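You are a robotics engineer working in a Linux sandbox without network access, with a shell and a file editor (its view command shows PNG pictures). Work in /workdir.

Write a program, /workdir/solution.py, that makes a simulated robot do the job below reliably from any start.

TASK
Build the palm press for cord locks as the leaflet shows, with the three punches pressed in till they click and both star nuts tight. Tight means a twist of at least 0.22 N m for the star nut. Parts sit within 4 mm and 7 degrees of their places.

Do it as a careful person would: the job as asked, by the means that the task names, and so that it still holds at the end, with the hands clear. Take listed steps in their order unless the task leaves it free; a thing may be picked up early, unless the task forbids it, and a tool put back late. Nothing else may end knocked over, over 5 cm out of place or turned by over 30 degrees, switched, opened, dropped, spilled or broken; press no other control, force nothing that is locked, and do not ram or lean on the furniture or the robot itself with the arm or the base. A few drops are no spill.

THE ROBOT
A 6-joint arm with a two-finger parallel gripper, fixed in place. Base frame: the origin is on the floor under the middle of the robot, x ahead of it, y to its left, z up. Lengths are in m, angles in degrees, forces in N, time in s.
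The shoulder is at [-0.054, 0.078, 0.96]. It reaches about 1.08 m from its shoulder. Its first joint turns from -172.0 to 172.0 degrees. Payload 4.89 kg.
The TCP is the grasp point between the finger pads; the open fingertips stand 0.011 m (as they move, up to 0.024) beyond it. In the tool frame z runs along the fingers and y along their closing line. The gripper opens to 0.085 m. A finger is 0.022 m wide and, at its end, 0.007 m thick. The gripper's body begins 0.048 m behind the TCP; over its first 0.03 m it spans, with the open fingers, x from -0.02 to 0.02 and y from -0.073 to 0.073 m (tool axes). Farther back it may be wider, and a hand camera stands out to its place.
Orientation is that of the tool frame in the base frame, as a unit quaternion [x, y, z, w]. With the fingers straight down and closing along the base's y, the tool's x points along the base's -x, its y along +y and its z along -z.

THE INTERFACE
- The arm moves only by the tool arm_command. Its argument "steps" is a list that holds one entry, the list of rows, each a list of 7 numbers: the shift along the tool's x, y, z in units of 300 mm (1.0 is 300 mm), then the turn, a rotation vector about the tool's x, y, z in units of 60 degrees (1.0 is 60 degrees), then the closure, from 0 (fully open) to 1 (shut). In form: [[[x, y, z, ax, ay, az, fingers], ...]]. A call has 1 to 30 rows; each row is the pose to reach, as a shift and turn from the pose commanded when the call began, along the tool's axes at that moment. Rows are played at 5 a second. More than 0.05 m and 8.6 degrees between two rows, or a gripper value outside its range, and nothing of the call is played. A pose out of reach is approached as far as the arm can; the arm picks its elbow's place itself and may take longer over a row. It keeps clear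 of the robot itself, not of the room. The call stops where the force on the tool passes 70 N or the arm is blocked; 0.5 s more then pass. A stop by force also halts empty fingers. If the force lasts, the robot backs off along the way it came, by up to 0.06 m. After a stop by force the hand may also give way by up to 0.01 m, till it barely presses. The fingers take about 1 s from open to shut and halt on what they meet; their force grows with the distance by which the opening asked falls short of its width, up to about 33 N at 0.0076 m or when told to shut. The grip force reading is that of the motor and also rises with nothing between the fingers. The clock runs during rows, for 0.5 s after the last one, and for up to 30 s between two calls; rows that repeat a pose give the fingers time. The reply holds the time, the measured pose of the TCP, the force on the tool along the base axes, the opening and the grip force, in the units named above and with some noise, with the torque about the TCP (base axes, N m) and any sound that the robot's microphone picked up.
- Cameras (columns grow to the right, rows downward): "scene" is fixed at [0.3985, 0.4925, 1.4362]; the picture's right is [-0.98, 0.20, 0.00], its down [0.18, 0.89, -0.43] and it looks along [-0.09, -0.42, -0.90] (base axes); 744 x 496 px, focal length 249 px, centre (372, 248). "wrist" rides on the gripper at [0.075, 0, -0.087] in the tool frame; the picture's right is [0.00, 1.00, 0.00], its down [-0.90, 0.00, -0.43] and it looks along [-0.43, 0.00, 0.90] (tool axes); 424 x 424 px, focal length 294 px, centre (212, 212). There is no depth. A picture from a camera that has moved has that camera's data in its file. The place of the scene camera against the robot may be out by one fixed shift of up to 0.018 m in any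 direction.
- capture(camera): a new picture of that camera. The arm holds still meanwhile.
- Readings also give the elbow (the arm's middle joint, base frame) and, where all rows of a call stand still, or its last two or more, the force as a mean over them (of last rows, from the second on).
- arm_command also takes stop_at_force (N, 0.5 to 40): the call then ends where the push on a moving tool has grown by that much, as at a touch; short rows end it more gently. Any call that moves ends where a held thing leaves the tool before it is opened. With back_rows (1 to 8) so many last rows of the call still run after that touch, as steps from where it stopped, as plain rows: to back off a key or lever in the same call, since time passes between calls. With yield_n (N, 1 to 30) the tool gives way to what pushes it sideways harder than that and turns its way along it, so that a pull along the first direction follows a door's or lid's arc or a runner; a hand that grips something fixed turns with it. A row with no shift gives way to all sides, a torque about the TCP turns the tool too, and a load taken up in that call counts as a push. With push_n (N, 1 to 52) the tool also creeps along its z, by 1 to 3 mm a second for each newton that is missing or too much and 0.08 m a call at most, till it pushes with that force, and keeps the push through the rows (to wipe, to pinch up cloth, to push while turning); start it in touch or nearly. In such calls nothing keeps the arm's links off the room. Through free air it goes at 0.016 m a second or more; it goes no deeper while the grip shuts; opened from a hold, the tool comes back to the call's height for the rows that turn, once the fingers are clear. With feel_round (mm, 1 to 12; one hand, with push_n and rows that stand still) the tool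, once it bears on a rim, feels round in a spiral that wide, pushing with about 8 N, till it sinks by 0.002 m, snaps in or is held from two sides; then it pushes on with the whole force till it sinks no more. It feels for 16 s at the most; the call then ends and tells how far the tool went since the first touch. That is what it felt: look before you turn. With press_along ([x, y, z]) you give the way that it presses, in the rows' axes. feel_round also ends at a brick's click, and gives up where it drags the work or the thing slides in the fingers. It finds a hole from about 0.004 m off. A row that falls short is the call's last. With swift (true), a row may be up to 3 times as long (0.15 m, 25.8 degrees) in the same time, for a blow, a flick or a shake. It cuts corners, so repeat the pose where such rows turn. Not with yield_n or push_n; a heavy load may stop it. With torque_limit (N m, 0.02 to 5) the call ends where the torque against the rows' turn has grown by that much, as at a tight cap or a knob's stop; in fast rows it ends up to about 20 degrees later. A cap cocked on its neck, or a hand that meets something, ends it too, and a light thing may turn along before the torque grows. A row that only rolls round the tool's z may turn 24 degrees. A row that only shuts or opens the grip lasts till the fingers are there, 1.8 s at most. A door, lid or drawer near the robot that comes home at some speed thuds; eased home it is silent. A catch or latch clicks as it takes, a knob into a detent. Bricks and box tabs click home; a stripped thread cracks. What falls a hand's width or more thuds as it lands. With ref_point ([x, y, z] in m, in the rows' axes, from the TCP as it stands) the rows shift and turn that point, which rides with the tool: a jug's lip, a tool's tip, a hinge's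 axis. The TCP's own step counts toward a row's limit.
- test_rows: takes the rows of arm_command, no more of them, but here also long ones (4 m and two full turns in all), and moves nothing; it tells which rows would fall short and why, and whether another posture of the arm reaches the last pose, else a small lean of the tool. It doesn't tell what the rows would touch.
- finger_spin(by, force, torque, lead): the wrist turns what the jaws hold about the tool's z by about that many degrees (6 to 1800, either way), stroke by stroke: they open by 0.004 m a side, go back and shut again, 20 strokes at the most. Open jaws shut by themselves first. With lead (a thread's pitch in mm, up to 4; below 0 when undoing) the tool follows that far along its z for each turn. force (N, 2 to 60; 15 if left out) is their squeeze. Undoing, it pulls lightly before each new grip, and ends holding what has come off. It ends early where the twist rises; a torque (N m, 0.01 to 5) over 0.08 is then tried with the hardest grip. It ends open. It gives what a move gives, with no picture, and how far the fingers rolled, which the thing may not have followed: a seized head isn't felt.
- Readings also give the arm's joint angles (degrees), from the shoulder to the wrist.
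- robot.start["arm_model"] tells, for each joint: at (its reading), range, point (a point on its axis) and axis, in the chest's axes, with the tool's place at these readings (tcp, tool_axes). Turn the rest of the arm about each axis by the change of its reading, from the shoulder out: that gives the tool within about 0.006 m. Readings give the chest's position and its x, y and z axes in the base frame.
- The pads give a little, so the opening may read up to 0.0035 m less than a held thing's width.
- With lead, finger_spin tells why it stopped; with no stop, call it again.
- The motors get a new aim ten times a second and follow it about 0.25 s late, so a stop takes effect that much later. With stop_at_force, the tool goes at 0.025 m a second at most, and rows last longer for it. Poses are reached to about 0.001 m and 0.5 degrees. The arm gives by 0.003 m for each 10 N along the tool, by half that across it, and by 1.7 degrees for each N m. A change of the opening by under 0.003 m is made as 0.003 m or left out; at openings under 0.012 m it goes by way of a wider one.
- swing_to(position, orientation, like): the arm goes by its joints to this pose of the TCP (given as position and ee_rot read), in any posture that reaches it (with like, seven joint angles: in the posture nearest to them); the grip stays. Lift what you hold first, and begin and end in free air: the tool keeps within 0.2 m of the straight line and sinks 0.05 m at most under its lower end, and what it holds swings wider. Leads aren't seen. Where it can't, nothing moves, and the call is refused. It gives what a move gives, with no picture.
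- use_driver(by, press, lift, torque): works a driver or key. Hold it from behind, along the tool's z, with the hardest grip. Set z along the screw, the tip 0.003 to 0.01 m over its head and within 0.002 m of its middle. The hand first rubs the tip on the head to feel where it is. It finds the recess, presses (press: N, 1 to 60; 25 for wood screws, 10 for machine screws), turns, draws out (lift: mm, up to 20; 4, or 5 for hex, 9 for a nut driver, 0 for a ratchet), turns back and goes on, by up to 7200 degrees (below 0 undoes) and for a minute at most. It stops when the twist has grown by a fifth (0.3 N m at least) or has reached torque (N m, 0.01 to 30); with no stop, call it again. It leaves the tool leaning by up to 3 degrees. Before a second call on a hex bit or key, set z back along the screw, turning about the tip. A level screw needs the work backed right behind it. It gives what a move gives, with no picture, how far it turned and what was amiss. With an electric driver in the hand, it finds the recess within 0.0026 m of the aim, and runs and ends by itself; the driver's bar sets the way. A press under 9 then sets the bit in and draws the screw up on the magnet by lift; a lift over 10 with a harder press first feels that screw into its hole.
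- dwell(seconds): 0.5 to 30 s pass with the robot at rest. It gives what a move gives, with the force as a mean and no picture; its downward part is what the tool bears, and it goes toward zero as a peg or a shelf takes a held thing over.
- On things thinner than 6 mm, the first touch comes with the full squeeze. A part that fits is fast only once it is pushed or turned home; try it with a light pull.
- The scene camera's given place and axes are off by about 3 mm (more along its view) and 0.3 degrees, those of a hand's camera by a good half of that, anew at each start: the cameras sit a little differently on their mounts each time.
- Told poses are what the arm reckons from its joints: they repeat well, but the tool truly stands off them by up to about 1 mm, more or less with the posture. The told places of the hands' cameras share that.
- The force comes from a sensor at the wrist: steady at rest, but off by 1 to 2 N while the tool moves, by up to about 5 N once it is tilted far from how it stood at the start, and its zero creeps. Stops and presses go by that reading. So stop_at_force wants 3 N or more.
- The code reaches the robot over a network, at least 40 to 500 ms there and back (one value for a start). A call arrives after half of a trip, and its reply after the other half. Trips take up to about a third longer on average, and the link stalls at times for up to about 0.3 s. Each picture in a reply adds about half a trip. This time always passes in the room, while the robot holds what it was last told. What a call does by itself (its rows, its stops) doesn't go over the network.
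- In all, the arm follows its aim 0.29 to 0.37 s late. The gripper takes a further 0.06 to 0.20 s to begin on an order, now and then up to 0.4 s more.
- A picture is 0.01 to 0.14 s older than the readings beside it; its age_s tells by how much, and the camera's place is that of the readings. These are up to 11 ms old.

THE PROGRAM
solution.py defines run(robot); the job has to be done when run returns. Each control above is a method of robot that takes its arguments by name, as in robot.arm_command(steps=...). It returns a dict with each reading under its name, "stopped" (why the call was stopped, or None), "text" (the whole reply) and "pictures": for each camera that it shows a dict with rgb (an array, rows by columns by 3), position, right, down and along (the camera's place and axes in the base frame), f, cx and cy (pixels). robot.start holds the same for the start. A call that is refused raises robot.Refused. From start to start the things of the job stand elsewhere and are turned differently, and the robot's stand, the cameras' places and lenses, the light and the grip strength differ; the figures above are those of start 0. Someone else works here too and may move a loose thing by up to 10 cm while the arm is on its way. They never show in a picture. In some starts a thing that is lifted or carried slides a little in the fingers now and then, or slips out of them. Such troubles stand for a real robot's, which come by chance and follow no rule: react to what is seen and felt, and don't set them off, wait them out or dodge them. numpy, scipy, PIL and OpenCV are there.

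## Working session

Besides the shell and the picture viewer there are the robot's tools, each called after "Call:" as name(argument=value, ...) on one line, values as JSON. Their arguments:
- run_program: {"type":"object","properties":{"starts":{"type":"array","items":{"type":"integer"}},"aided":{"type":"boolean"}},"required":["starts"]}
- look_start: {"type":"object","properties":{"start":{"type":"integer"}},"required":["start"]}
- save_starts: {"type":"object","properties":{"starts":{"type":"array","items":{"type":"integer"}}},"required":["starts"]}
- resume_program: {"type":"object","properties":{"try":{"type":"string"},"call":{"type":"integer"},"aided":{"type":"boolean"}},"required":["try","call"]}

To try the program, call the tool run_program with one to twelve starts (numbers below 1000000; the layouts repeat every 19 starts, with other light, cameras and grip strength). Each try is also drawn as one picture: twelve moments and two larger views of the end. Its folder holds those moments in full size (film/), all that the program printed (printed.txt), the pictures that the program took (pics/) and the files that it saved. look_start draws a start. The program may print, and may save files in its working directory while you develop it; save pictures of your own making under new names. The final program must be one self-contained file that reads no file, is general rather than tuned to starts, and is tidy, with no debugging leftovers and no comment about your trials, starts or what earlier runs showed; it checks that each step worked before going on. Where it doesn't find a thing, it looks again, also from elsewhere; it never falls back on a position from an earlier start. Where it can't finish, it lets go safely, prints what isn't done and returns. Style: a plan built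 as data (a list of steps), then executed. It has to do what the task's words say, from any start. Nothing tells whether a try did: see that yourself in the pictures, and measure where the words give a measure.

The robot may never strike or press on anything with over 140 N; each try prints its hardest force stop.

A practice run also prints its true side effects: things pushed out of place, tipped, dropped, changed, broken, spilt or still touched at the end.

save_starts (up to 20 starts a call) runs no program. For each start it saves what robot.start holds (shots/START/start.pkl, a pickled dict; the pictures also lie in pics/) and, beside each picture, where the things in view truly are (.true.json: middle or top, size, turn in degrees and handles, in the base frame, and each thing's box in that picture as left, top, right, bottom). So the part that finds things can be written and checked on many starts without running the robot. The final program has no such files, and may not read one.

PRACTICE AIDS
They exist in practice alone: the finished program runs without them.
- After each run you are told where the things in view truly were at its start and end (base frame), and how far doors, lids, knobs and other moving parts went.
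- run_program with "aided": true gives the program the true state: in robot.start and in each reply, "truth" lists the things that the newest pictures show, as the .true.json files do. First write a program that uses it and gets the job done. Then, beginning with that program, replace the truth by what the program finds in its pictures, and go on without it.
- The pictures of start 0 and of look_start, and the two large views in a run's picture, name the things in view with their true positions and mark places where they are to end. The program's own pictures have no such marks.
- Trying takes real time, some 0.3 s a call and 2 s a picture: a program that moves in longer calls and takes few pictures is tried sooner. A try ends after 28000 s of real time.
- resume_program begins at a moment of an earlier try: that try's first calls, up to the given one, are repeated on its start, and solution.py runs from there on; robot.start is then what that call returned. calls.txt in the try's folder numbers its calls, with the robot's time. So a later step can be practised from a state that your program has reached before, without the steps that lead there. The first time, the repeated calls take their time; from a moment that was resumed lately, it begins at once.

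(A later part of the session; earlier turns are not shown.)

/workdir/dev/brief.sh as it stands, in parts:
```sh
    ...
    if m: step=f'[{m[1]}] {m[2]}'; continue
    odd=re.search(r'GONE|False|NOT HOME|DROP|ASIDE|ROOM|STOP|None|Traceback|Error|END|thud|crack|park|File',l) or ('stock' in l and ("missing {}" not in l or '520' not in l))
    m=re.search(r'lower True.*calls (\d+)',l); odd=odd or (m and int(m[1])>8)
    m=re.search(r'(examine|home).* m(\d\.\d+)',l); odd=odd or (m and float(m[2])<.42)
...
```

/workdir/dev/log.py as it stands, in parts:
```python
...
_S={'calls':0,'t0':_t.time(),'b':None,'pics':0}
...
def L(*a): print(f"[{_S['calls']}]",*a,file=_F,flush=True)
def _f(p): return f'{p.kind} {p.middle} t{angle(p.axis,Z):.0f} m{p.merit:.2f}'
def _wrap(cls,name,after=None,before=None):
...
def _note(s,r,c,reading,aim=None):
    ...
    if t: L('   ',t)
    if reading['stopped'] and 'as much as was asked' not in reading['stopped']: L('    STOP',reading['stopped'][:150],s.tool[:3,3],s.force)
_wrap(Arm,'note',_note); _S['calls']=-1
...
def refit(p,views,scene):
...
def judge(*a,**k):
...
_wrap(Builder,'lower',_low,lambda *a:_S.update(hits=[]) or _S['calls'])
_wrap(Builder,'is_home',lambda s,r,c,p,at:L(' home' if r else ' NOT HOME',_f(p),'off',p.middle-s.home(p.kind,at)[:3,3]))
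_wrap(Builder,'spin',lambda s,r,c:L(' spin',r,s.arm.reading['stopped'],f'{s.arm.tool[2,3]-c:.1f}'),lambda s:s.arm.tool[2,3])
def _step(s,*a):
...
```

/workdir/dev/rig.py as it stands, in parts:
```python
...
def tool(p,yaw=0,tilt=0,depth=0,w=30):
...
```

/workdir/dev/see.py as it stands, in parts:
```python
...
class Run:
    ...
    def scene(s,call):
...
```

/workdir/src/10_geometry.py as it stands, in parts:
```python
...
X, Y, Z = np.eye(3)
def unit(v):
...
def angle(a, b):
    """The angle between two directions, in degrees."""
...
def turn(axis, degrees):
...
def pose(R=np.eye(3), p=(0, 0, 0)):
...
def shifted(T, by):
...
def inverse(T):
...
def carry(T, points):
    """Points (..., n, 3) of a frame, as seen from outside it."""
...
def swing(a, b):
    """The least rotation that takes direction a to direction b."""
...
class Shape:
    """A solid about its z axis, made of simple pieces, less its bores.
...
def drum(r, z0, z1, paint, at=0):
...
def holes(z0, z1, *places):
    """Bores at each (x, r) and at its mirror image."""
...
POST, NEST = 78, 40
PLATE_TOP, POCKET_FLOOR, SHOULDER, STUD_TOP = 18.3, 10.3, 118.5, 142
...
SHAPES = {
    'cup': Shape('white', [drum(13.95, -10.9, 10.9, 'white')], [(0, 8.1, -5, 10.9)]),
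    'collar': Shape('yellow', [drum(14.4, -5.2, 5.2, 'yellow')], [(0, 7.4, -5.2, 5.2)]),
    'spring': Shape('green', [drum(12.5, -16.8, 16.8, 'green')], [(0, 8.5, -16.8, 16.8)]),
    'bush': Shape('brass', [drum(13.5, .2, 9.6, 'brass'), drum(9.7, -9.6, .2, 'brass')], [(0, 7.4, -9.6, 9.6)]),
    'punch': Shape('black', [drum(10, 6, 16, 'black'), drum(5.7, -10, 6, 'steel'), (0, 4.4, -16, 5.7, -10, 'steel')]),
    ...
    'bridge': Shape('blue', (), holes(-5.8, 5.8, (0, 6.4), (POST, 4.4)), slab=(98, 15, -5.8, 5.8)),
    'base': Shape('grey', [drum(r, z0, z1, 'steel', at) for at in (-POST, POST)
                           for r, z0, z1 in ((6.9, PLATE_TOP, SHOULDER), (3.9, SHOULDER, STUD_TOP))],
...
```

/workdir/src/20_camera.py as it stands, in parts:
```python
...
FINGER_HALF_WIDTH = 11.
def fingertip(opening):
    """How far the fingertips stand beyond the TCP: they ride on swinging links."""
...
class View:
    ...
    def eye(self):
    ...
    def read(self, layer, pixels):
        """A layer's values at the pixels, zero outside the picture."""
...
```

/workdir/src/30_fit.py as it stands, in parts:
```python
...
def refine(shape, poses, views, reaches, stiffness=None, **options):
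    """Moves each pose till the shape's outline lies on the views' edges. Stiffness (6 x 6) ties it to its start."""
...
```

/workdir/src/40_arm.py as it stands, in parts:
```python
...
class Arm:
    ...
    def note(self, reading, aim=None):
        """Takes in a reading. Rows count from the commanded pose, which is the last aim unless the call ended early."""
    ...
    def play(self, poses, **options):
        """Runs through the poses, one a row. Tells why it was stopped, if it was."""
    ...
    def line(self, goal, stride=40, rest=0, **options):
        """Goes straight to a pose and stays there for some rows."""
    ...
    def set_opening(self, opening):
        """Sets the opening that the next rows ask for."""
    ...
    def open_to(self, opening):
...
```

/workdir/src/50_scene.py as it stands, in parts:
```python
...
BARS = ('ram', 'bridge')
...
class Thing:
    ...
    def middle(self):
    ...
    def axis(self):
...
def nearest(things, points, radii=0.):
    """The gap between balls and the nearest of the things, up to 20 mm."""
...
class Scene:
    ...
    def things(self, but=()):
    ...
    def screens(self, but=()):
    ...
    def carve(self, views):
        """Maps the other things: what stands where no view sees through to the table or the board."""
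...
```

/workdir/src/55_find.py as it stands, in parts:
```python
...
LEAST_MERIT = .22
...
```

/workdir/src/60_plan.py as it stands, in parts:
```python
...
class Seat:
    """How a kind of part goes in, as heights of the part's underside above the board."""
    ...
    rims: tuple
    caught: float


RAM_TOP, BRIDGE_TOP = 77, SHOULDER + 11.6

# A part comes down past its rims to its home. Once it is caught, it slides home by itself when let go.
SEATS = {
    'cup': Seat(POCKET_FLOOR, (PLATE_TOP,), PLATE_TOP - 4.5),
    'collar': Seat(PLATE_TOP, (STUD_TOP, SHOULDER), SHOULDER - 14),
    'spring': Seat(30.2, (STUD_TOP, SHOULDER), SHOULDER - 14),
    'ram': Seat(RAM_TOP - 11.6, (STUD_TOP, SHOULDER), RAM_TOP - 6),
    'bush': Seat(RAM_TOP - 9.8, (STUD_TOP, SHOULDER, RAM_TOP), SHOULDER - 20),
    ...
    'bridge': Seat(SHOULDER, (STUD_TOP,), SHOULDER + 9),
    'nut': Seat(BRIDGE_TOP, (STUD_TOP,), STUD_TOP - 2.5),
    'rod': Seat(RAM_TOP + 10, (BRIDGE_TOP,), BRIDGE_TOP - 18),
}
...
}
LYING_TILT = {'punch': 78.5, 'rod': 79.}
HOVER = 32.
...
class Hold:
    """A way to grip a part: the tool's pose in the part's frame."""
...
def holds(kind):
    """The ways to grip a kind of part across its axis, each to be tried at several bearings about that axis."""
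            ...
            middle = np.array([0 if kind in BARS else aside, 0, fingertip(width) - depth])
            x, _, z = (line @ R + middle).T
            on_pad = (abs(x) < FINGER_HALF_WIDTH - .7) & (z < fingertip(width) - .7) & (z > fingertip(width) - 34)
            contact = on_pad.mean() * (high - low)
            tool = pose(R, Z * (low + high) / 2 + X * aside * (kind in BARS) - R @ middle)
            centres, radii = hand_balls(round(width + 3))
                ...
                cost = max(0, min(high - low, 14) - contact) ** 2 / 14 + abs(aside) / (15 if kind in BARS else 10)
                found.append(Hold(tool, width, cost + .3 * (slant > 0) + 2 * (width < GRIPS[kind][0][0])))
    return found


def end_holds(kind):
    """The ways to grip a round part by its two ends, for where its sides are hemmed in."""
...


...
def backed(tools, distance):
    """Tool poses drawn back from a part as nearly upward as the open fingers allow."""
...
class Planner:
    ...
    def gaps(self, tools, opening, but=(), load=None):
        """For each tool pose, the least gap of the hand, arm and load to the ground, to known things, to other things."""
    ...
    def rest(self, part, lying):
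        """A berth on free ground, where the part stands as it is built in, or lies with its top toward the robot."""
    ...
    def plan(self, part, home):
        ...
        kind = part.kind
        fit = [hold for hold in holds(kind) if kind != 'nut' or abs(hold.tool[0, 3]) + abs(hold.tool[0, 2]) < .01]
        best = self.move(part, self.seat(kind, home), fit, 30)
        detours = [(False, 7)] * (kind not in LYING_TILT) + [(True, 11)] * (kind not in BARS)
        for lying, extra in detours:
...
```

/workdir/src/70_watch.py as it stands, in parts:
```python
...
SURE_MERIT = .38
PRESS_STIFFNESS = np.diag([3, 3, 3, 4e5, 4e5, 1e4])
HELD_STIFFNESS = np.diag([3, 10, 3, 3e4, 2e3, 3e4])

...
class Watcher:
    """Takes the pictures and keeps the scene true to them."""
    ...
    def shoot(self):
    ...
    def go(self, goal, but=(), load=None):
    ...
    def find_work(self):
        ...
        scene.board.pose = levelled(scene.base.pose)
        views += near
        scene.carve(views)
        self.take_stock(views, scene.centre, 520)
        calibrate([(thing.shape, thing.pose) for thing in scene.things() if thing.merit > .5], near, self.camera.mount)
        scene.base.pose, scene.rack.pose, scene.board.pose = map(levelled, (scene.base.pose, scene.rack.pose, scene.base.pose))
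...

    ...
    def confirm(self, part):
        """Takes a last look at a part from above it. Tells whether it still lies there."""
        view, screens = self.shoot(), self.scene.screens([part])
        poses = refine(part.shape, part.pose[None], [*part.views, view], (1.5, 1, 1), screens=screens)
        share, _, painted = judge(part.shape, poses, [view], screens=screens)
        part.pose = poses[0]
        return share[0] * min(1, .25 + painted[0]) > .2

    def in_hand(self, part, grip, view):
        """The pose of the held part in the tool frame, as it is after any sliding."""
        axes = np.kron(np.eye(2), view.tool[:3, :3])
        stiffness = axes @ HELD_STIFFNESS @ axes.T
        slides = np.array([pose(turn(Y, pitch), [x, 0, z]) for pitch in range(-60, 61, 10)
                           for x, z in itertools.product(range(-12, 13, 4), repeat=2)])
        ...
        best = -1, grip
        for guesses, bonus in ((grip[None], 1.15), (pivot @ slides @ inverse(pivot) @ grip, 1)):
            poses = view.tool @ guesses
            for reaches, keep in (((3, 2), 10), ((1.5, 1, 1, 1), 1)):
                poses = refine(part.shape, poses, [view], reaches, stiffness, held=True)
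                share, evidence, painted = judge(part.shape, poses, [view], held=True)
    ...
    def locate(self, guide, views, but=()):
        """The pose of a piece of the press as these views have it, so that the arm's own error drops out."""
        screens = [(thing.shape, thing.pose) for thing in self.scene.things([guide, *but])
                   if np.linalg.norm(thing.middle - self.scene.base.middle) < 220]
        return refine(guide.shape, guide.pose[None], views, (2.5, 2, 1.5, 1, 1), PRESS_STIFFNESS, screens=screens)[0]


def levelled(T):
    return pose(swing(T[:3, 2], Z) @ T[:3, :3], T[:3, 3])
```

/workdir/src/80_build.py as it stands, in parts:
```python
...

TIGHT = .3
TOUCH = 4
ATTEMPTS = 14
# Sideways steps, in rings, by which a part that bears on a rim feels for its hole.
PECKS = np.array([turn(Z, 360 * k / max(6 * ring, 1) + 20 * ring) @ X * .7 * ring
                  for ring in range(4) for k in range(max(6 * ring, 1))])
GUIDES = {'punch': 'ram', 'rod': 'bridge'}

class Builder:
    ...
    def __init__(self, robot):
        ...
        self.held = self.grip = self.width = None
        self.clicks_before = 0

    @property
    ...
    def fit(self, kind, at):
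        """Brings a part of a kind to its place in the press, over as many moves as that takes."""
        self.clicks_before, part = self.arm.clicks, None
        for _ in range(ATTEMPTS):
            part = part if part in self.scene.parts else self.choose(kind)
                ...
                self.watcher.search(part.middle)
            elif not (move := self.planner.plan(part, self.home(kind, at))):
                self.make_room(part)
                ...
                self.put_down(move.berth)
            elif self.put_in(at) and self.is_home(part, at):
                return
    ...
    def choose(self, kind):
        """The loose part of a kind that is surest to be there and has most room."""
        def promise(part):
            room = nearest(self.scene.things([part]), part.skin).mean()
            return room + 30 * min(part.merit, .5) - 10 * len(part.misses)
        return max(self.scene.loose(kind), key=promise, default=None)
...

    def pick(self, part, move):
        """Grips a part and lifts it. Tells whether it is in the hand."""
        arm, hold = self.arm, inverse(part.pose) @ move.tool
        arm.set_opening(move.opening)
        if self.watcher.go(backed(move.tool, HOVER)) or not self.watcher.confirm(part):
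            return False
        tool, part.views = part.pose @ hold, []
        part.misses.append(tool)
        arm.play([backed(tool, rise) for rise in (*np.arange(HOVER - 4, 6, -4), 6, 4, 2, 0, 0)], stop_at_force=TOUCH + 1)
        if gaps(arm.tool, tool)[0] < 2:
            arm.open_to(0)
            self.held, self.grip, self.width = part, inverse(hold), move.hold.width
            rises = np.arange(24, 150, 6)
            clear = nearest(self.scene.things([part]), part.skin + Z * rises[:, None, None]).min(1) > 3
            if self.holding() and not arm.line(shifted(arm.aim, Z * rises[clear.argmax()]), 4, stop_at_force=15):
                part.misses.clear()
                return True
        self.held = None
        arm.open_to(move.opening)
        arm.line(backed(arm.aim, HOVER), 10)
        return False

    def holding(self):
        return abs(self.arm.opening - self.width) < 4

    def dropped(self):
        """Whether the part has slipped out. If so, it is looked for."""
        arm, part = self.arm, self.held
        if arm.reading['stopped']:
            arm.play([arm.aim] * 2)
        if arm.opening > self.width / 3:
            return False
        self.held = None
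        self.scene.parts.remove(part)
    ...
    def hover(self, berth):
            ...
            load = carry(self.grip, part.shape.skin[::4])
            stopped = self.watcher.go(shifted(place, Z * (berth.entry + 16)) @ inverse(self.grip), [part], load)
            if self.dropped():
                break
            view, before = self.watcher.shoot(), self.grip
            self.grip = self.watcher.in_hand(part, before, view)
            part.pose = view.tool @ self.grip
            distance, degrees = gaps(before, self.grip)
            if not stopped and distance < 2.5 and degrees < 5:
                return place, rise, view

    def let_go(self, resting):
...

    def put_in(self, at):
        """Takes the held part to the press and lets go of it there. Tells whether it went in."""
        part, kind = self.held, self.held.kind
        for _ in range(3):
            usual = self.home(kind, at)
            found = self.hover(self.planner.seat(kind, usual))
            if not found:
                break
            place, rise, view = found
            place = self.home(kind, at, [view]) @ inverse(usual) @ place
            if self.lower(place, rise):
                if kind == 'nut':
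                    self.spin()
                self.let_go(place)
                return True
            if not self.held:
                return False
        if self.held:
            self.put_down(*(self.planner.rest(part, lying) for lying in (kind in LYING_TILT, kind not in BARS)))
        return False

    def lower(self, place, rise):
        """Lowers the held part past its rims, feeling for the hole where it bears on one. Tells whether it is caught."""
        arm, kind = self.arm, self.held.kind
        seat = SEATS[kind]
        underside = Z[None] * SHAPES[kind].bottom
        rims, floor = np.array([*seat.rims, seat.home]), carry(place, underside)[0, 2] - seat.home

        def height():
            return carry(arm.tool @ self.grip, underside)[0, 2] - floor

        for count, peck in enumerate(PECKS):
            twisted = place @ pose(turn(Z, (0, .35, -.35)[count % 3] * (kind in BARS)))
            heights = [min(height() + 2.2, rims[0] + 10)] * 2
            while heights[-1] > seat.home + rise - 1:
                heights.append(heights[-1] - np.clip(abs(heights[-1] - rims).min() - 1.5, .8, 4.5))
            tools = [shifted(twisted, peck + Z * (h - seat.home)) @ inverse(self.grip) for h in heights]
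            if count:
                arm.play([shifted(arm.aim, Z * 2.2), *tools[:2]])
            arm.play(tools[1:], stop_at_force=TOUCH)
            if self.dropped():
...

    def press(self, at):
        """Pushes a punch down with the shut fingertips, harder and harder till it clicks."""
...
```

View /workdir/view/a.png

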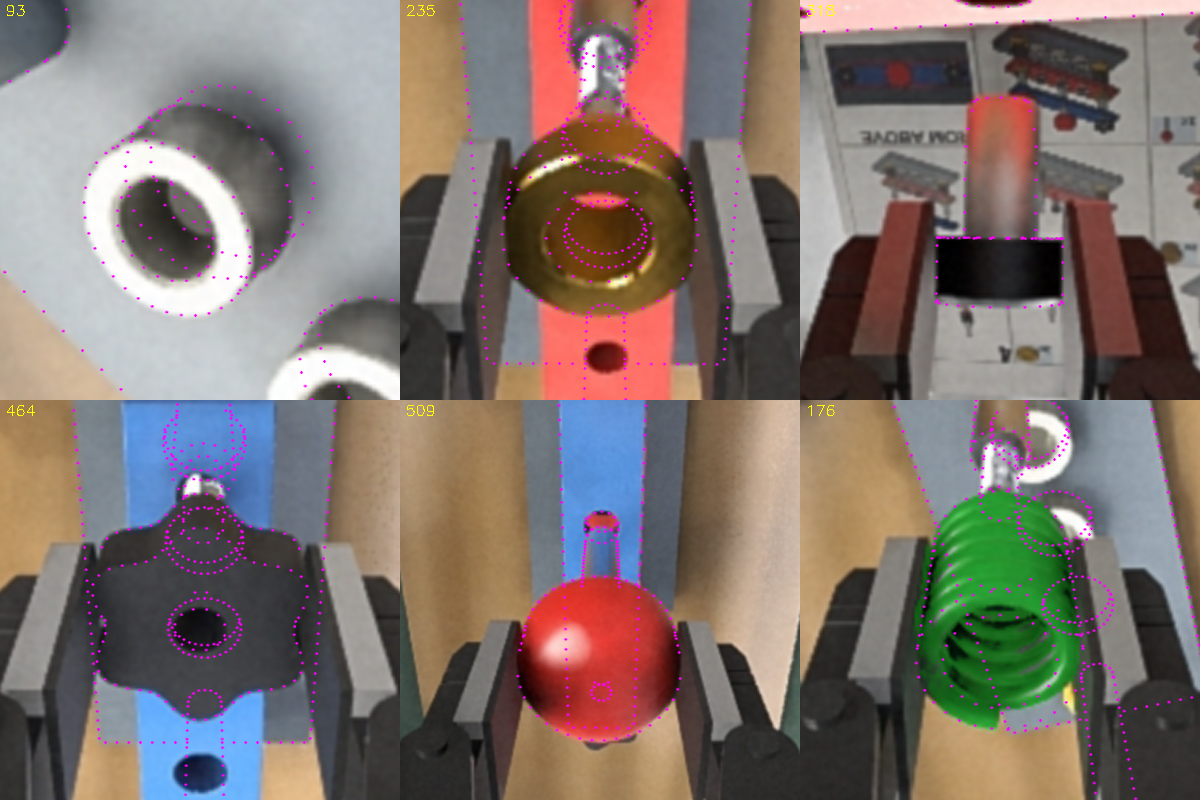

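```bash
cd /workdir && python3 - <<'E'
def edit(p,*pairs):
    s=open(p).read()
    for a,b in pairs:
        assert s.count(a)==1,(p,a[:60],s.count(a)); s=s.replace(a,b)
    open(p,'w').write(s)
s=open('src/10_geometry.py').read()
a=s.index("    'cup': Shape("); b=s.index("    'base': Shape(")
s=s[:a]+"""    'cup': Shape('white', [drum(13.9, -10.4, 10.7, 'white')], [(0, 8.1, -4.8, 10)]),
    'collar': Shape('yellow', [drum(14.35, -5.05, 5, 'yellow')], [(0, 7.55, -5.05, 5)]),
    'spring': Shape('green', [drum(12.5, -17, 17, 'green')], [(0, 8.5, -17, 17)]),
    'bush': Shape('brass', [drum(13.55, .3, 9.45, 'brass'), drum(9.8, -9.55, .3, 'brass')], [(0, 7.55, -9.55, 9.35)]),
    'punch': Shape('black', [drum(10, 6, 15.9, 'black'), drum(5.95, -13, 6, 'steel'), (0, 4.8, -16, 5.95, -13, 'steel')]),
    'nut': Shape('black', [drum(10, -8, -3, 'black')], [(0, 4.1, -8, 7.85)], star=(16.5, 1.8, -3, 7.85)),
    'rod': Shape('red', [drum(18.85, 22.8, 34, 'red'), drum(5.85, -43.5, 22.8, 'steel')], dome=(18.85, 34, 9.2)),
    'ram': Shape('red', (), holes(-5.9, 5.8, (0, 6.25), (NEST, 6.25), (POST, 10.25)), slab=(98, 19, -5.9, 5.8)),
    'bridge': Shape('blue', (), holes(-5.8, 5.8, (0, 6.5), (POST, 4.45)), slab=(98, 14.95, -5.8, 5.8)),
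"""+s[b:]
open('src/10_geometry.py','w').write(s)

edit('src/60_plan.py',
("""    caught: float

""","""    caught: float
    slack: float = 3.

"""),
("Seat(30.2, (STUD_TOP, SHOULDER), SHOULDER - 14)","Seat(30, (STUD_TOP, SHOULDER), SHOULDER - 14, 6)"),
("STUD_TOP - 2.5),","STUD_TOP - 2.5, 2),"),
("BRIDGE_TOP - 18),","BRIDGE_TOP - 18, 4),"),
("# A part comes down past its rims to its home. Once it is caught, it slides home by itself when let go.\n",
 "# A part comes down past its rims to its home. Once it is caught, it slides home by itself when let go.\n# It counts as home when it is seen within the slack of that height.\n"),
("LYING_TILT = {'punch': 78.5, 'rod': 79.}","LYING_TILT = {'punch': 78.5, 'rod': 79., 'bush': 69.}\nTOP_HEAVY = ('punch', 'rod')"),
("detours = [(False, 7)] * (kind not in LYING_TILT)","detours = [(False, 7)] * (kind not in TOP_HEAVY)"),
("""            x, _, z = (line @ R + middle).T
            on_pad = (abs(x) < FINGER_HALF_WIDTH - .7) & (z < fingertip(width) - .7) & (z > fingertip(width) - 34)
            contact = on_pad.mean() * (high - low)
""","""            x, _, z = np.moveaxis((line + X * np.array([0, -2, 2, -4, 4])[:, None, None]) @ R + middle, -1, 0)
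            on_pad = (abs(x) < FINGER_HALF_WIDTH - .7) & (z < fingertip(width) - .7) & (z > fingertip(width) - 34)
            contact, *if_misplaced = on_pad.mean(1) * (high - low)
"""),
("""                found.append(Hold(tool, width, cost + .3""","""                cost += 2 * np.square(np.maximum(1 - np.array(if_misplaced) / min(contact, 7), 0)).sum()
                found.append(Hold(tool, width, cost + .3"""),
)

edit('src/70_watch.py',
("HELD_STIFFNESS = np.diag([3, 10, 3, 3e4, 2e3, 3e4])","FIRMLY_HELD = np.diag([1, 1, 80, 1e5, 2e5, 3e4])\nLOOSELY_HELD = np.diag([1, 1, 1, 1e5, 1e3, 3e4])"),
("""        views += near
        scene.carve(views)
""","""        views += near
        scene.carve(views)
        near += self.close_views(scene.base, .8 * scene.base.pose[:3, 1])
"""),
("""        poses = refine(part.shape, part.pose[None], [*part.views, view], (1.5, 1, 1), screens=screens)
        share, _, painted = judge(part.shape, poses, [view], screens=screens)
        part.pose = poses[0]
        return""","""        poses = refine(part.shape, part.pose[None], [*part.views, view], (1.5, 1, 1), screens=screens)
        share, _, painted = judge(part.shape, poses, [view], screens=screens)
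        part.pose = poses[0]
        tilt = angle(part.axis, Z)
        for steady in (0, 90, 180, LYING_TILT.get(part.kind, 90)):
            if abs(tilt - steady) < 4.5 and part.kind not in BARS:
                part.pose = pose(turn(np.cross(Z, part.axis), steady - tilt) @ part.pose[:3, :3], part.middle)
        return"""),
("""        stiffness = axes @ HELD_STIFFNESS @ axes.T
""",""),
("for guesses, bonus in ((grip[None], 1.15), (pivot @ slides @ inverse(pivot) @ grip, 1)):",
 "for guesses, stiffness, bonus in ((grip[None], FIRMLY_HELD, 1.3), (pivot @ slides @ inverse(pivot) @ grip, LOOSELY_HELD, 1)):"),
("reaches, stiffness, held=True)","reaches, axes @ stiffness @ axes.T, held=True)"),
)
s=open('src/80_build.py').read()
a=s.index("    def put_in(self"); b=s.index("    def press(self")
s=s[:a]+'''    def put_in(self, at):
        """Takes the held part to the press and lets go of it there. Tells whether it went in."""
        part, kind, tried = self.held, self.held.kind, []
        for _ in range(3):
            usual = self.home(kind, at)
            found = self.hover(self.planner.seat(kind, usual))
            if not found or any(gaps(self.grip, grip)[0] < .7 for grip in tried):
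                break
            place, rise, views = found
            tried.append(self.grip)
            if self.lower(self.home(kind, at, views) @ inverse(usual) @ place, rise):
                if kind == 'nut':
                    self.spin()
                self.let_go(place)
                return True
            if not self.held:
                return False
        if self.held:
            self.put_down(*(self.planner.rest(part, lying) for lying in (kind in TOP_HEAVY, kind not in BARS)))
        return False

    def lower(self, place, rise):
        """Lowers the held part past its rims, feeling for the hole where it bears on one. Tells whether it is caught."""
        arm, kind = self.arm, self.held.kind
        seat, underside = SEATS[kind], Z[None] * SHAPES[kind].bottom
        rims, lowest = np.array([*seat.rims, seat.home]), seat.home + rise - 1
        floor = carry(place, underside)[0, 2] - seat.home
        across = unit(arm.aim[:3, 1] * [1, 1, 0])

        def height():
            return carry(arm.tool @ self.grip, underside)[0, 2] - floor

        for count, peck in enumerate(PECKS @ [np.cross(across, Z), across]):
            twisted = place @ pose(turn(Z, (0, .35, -.35)[count % 3] * (kind in BARS)))
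            heights = [min(height() + 2.2, rims[0] + 10)]
            while heights[-1] > lowest:
                heights.append(max(lowest, heights[-1] - np.clip(abs(heights[-1] - rims).min() - 1.5, .8, 4.5)))
            tools = [shifted(twisted, peck + Z * (h - seat.home)) @ inverse(self.grip) for h in heights]
            lifted = [shifted(arm.aim, Z * 2.2), tools[0]] if count else []
            arm.play([*lifted, *tools], stop_at_force=TOUCH)
            if self.dropped():
                return False
            if height() < seat.caught:
                return True
        arm.line(shifted(arm.aim, Z * (rims[0] + 16 - height())), 4, stop_at_force=15)
        return False

    def inspect(self, part, at):
        """Looks for a part along its way into the press. Gives how far it is from its place, if it is there at all."""
        seat, home = SEATS[part.kind], self.home(part.kind, at)
        part.pose = home
        views = self.watcher.close_views(part, .8 * self.scene.base.pose[:3, 1])
        self.watcher.follow_base(views, [part])
        home, fits = self.home(part.kind, at, views, [part]), []
        for rise in np.arange(0, seat.rims[0] - seat.home + 15, 28):
            part.pose = shifted(home, Z * rise)
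            fits.append(refit(part, views, self.scene))
            if fits[-1].merit > SURE_MERIT:
                break
        best = max(fits, key=lambda fit: fit.merit)
        part.pose, part.merit = self.home(part.kind, at) @ inverse(home) @ best.pose, best.merit
        if part.merit > LEAST_MERIT and np.linalg.norm((best.middle - home[:3, 3])[:2]) < 3.6 and angle(part.axis, Z) < 7:
            return best.middle[2] - home[2, 3]

    def settle(self, part, at):
        """Checks that a part sits in its place, and helps a bush or a nut the rest of the way."""
        for _ in range(4):
            rise = self.inspect(part, at)
            if rise is not None and abs(rise) < SEATS[part.kind].slack and (part.kind != 'nut' or self.tight):
                part.pose, part.built = levelled(part.pose), True
                return True
            if rise is None or part.kind not in ('bush', 'nut') or rise > 14:
                return False
            if part.kind == 'bush':
                self.centre_ram()
            elif self.grasp_in_place(part, at):
                if self.tight:
                    self.arm.note(self.arm.robot.finger_spin(by=-360, force=15, lead=-PITCH))
                self.spin()
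                self.let_go(part.pose)
        return False

    def grasp_in_place(self, part, at):
        move = self.planner.move(part, self.planner.seat(part.kind, self.home(part.kind, at)), seat_holds(part.kind), 30)
        return move and self.grasp(part, move, move.tool)

    def centre_ram(self):
        """Moves the ram about on its springs, so that a bush that stands on it drops into its hole."""
        ram = next(part for part in self.scene.parts if part.kind == 'ram')
        if self.inspect(ram, 0) is not None and self.grasp_in_place(ram, 0):
            home = self.home('ram', 0)
            home = home @ pose(turn(Z, 180 * (home[:3, 0] @ ram.pose[:3, 0] < 0)), Z * (ram.middle[2] - home[2, 3]))
            rounds = np.linspace(0, 3, 40)
            spiral = pose(p=turn(Z, 360 * rounds) @ X * rounds[:, None] * .5)
            self.arm.play(home @ [np.eye(4), *spiral, np.eye(4), np.eye(4)] @ inverse(self.grip), stop_at_force=TOUCH + 2)
            self.let_go(home)

    def spin(self):
        """Turns the nut between the fingers down its stud, till it has twice in a row withstood the twist."""
        stops = []
        while len(stops) < 8 and stops[-2:] != [True, True]:
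            stopped = self.arm.note(self.arm.robot.finger_spin(by=1800, force=15, torque=TIGHT, lead=PITCH))
            stops.append('torque' in (stopped or ''))
            if stopped and not stops[-1]:
                break
        self.tight = stops[-2:] == [True, True]

'''+s[b:]
open('src/80_build.py','w').write(s)
edit('src/80_build.py',
("TIGHT = .3\n","TIGHT, PITCH = .3, 1.25\n"),
("""# Sideways steps, in rings, by which a part that bears on a rim feels for its hole.
PECKS = np.array([turn(Z, 360 * k / max(6 * ring, 1) + 20 * ring) @ X * .7 * ring
                  for ring in range(4) for k in range(max(6 * ring, 1))])
""","""# Steps by which a part that bears on a rim feels for its hole: along the camera's line of sight, and across it.
PECKS = np.array(sorted(((.7 * i + .35 * (j % 2), .6 * j) for i in range(-5, 6) for j in range(-3, 4)),
                        key=lambda step: np.hypot(step[0], 1.7 * step[1]))[:33])
"""),
("        self.clicks_before = 0\n","        self.clicks_before, self.tight = 0, False\n"),
("""        self.clicks_before, part = self.arm.clicks, None
""","""        self.clicks_before, self.tight, part = self.arm.clicks, False, None
"""),
("""            elif not (move := ""","""            elif np.linalg.norm(part.middle - self.home(kind, at)[:3, 3]) < 5 and self.settle(part, at):
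                return
            elif not (move := """),
("self.put_in(at) and self.is_home(part, at)","self.put_in(at) and self.settle(part, at)"),
('''        """The loose part of a kind that is surest to be there and has most room."""''','''        """The loose part of a kind that lies in the way on the base, or else is surest to be there and has most room."""'''),
("""            return room + 30 * min(part.merit, .5) - 10 * len(part.misses)""",
"""            on_base = (abs(carry(inverse(self.scene.base.pose), part.middle[None])[0, :2]) < SHAPES['base'].slab[:2]).all()
            return 40 * on_base + room + 30 * min(part.merit, .5) - 10 * len(part.misses)"""),
("""        \"\"\"Carries the held part over a berth and looks at how it is held. Gives its place, its rise and the view.\"\"\"""",
 """        \"\"\"Carries the held part over a berth and looks at how it is held. Gives its place, its rise and the views.\"\"\""""),
("""            stopped = self.watcher.go(shifted(place, Z * (berth.entry + 16)) @ inverse(self.grip), [part], load)
            if self.dropped():
                break
            view, before = self.watcher.shoot(), self.grip
            self.grip = self.watcher.in_hand(part, before, view)
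            part.pose = view.tool @ self.grip
            distance, degrees = gaps(before, self.grip)
            if not stopped and distance < 2.5 and degrees < 5:
                return place, rise, view
""","""            inward = place[:3, 1] * np.sign(place[:3, 1] @ (self.arm.kinematics.origin - place[:3, 3]))
            views, before = [], self.grip
            for aside in (inward * 50, 0) if part.kind in BARS and berth.entry else (0,):
                stopped = self.watcher.go(shifted(place, aside + Z * (berth.entry + 17)) @ inverse(before), [part], load)
                if self.dropped():
                    return None
                views.append(self.watcher.shoot())
            self.grip = self.watcher.in_hand(part, before, views[-1])
            part.pose = views[-1].tool @ self.grip
            distance, degrees = gaps(before, self.grip)
            if not stopped and distance < 3 and degrees < 5:
                return place, rise, views
"""),
)
s=open('src/80_build.py').read()
a=s.index("    def pick(self"); b=s.index("    def dropped(self")
s=s[:a]+'''    def pick(self, part, move):
        """Grips a part and lifts it. Tells whether it is in the hand."""
        arm, hold = self.arm, inverse(part.pose) @ move.tool
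        arm.set_opening(move.opening)
        if self.watcher.go(backed(move.tool, HOVER)) or not self.watcher.confirm(part):
            return False
        part.misses.append(move.tool)
        if self.grasp(part, move, part.pose @ hold):
            rises = np.arange(24, 150, 6)
            clear = nearest(self.scene.things([part]), part.skin + Z * rises[:, None, None]).min(1) > 3
            if not arm.line(shifted(arm.aim, Z * rises[clear.argmax()]), 4, stop_at_force=15):
                part.misses.clear()
                return True
            self.let_go(part.pose)
        return False

    def grasp(self, part, move, tool):
        """Comes down on a part and shuts the fingers. Backs off unless they then hold something of the right width."""
        arm = self.arm
        arm.set_opening(move.opening)
        if gaps(arm.aim, backed(tool, HOVER))[0] > 8:
            self.watcher.go(backed(tool, HOVER))
        arm.play([backed(tool, rise) for rise in (*np.arange(HOVER, 6, -4), 6, 4, 2, 0, 0)], stop_at_force=TOUCH + 1)
        if gaps(arm.tool, tool)[0] < 2:
            arm.open_to(0)
            if abs(arm.opening - move.hold.width) < 3.5:
                self.held, self.grip, self.width = part, inverse(tool) @ part.pose, move.hold.width
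                return True
            arm.open_to(move.opening)
        arm.line(backed(arm.aim, HOVER), 10)
        return False

'''+s[b:]
open('src/80_build.py','w').write(s)

edit('src/60_plan.py',
("""        fit = [hold for hold in holds(kind) if kind != 'nut' or abs(hold.tool[0, 3]) + abs(hold.tool[0, 2]) < .01]
        best = self.move(part, self.seat(kind, home), fit, 30)
""","""        best = self.move(part, self.seat(kind, home), seat_holds(kind), 30)
"""),
("def end_holds(kind):",'''def seat_holds(kind):
    """The holds by which a part can be built in: a nut has to turn about the tool's own axis."""
    return [hold for hold in holds(kind) if kind != 'nut' or abs(hold.tool[0, 2:]).sum() < .01]


def end_holds(kind):'''))
edit('src/70_watch.py',
("""        screens = [(thing.shape, thing.pose) for thing in self.scene.things([guide, *but])
                   if np.linalg.norm(thing.middle - self.scene.base.middle) < 220]
        return refine(guide.shape, guide.pose[None], views, (2.5, 2, 1.5, 1, 1), PRESS_STIFFNESS, screens=screens)[0]
""","""        screens = [(thing.shape, thing.pose) for thing in self.scene.things([guide, *but])
                   if np.linalg.norm(thing.middle - self.scene.base.middle) < 220]
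        return refine(guide.shape, guide.pose[None], views, (2.5, 2, 1.5, 1, 1), PRESS_STIFFNESS, screens=screens)[0]

    def follow_base(self, views, but):
        \"\"\"Keeps up with the base, and with what is built on it, should it have been pushed.\"\"\"
        base = self.scene.base
        seen = levelled(self.locate(base, views, but))
        seen[2, 3] = base.middle[2]
        motion = seen @ inverse(base.pose)
        for thing in (base, *(part for part in self.scene.parts if part.built)):
            thing.pose = motion @ thing.pose
"""),
("""        view, screens = self.shoot(), self.scene.screens([part])
""","""        view, screens = self.shoot(), self.scene.screens([part])
"""),
("        part.pose = poses[0]\n        tilt","        part.pose, part.views = poses[0], []\n        tilt"),
)
edit('dev/log.py',
("""_wrap(Builder,'is_home',lambda s,r,c,p,at:L(' home' if r else ' NOT HOME',_f(p),'off',p.middle-s.home(p.kind,at)[:3,3]))""",
"""_wrap(Builder,'inspect',lambda s,r,c,p,at:L(' home' if r is not None and abs(r)<SEATS[p.kind].slack else ' NOT HOME',_f(p),'off',p.middle-s.home(p.kind,at)[:3,3],f'{angle(p.pose[:3,0],s.scene.base.pose[:3,0]):.1f}' if p.kind in BARS else ''))
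_wrap(Builder,'centre_ram',None,lambda s:L(' CENTRE RAM'))
_wrap(Arm,'open_to',lambda s,r,c,w:_S.update(shut=s.opening) if w==0 else None)
_wrap(Builder,'grasp',lambda s,r,c,p,m,t:r or L(' grasp False',_S['shut']),lambda *a:_S.update(shut=None))"""),
("L(' spin',r,s.arm.reading['stopped'],","L(' spin',s.tight,s.arm.reading.get('fingers rolled'),"),
("'as much as was asked' not in reading['stopped']","'as much as was asked' not in reading['stopped'] and 'torque asked' not in reading['stopped']"),
)
E
sed -i "s/GONE|False/GONE|CENTRE|False/; s/|park|File/|File/; s/int(m\[1\])>8/int(m[1])>7/" dev/brief.sh
./build.sh dev/log.py; cd dev;  export OMP_NUM_THREADS=1 OPENBLAS_NUM_THREADS=1; cat > tin.py <<'E'
"""re-run in_hand on logged first hover views"""
from see import *
from types import SimpleNamespace as NS
for run in sys.argv[1:]:
    R=Run(run); last=None; out=[]
    for r in R.rec:
        if r[0]=='confirm': last=r
        if r[0]=='held' and last is not None:
            v=R.view(r[3][0]); g=inverse(v.tool)@r[4]; c=last[2]; k=r[1]
            if angle(c[:3,2],Z)<4.5 and k not in BARS: g=pose(swing(g[:3,2],R.V[last[3][0]][2][:3,:3].T@Z)@g[:3,:3],g[:3,3])
            w=NS(arm=NS(opening=R.V[v.call][3])); e=Watcher.in_hand(w,Thing(k,c),g,v); sh=judge(SHAPES[k],(v.tool@e)[None],[v],held=True)[0][0]
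            A=np.kron(np.eye(2),v.tool[:3,:3]); f=(v.tool@e)[None]
            for i in range(3): f=refine(SHAPES[k],f,[v],(1.5,1,1,1),A@LOOSELY_HELD@A.T,held=True)
            f=inverse(v.tool)@f[0]; pit=lambda a:np.degrees(Rotation.from_matrix(a[:3,:3]@g[:3,:3].T).as_rotvec()[1])
            out.append(f'{k}{v.call} {(e-g)[[0,2],3].round(1).tolist()} {pit(e):.0f} s{sh:.2f} free {(f-g)[2,3]:.1f} {pit(f):.0f}'); last=None
    print(' | '.join(out[:18]))
E
python3 tin.py 016_start15 016_start5
```

```text
1899 solution.py
cup31 [0.5, -0.0] -0 s0.78 free -0.4 -0 | cup86 [-0.1, -0.1] -0 s0.73 free -1.7 -1 | cup104 [0.4, -0.1] -0 s0.77 free -0.9 -1 | collar123 [0.3, -0.0] -0 s0.75 free -0.2 -3 | collar143 [-0.6, -0.1] -0 s0.80 free -1.1 -1 | spring176 [-0.4, 0.0] -0 s0.51 free 0.9 -1 | spring195 [-4.9, 4.3] 1 s0.67 free 4.7 1 | ram214 [0.0, -0.7] -0 s0.84 free -1.0 -0 | bush235 [-0.1, 0.0] -0 s0.71 free 0.2 -3 | bush280 [-2.4, 8.4] 2 s0.73 free 7.5 2 | bush297 [0.1, -0.0] -0 s0.73 free -0.7 -1 | punch318 [0.7, -0.0] -0 s0.78 free -0.9 -3 | punch343 [0.8, 0.0] 0 s0.59 free -2.0 2 | punch362 [0.1, -0.0] -0 s0.77 free -1.3 0 | punch387 [0.6, 0.0] 0 s0.68 free 0.5 0 | punch403 [0.7, 0.0] -0 s0.78 free -0.4 -1 | bridge427 [0.1, 0.2] -0 s0.85 free 0.4 -0 | nut464 [-0.7, -0.1] -0 s0.66 free -1.5 -0
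cup31 [0.6, 0.0] -0 s0.78 free 0.1 -1 | cup50 [-0.9, -0.0] -0 s0.78 free -0.3 -1 | cup69 [-2.0, -0.0] -0 s0.68 free -0.8 -2 | collar382 [-0.5, 0.0] -0 s0.82 free 0.3 -0 | collar402 [0.2, 0.0] -0 s0.84 free 0.0 0 | spring429 [-0.2, 0.0] 0 s0.53 free 0.1 0 | spring451 [-10.5, 11.0] 8 s0.60 free 10.5 7 | spring589 [-0.5, 0.0] -0 s0.55 free -0.1 -1 | spring614 [-0.1, 0.0] -0 s0.53 free 0.9 -2 | ram634 [-0.5, 0.2] 0 s0.87 free 0.3 0 | bush655 [0.6, 0.0] 0 s0.75 free -0.0 -1 | bush675 [0.2, 0.0] -0 s0.72 free 1.3 -1 | bush705 [-0.9, -0.1] -0 s0.78 free -0.4 -1 | bush752 [-0.0, -0.0] -0 s0.69 free -0.3 -1 | bush777 [-0.4, -0.0] -0 s0.71 free 0.1 1 | bush799 [-0.3, -0.0] -0 s0.72 free 0.1 -0 | bush819 [-0.2, -0.0] -0 s0.70 free 0.4 -1 | bush839 [-0.0, 0.0] -0 s0.67 free 1.8 -3
```

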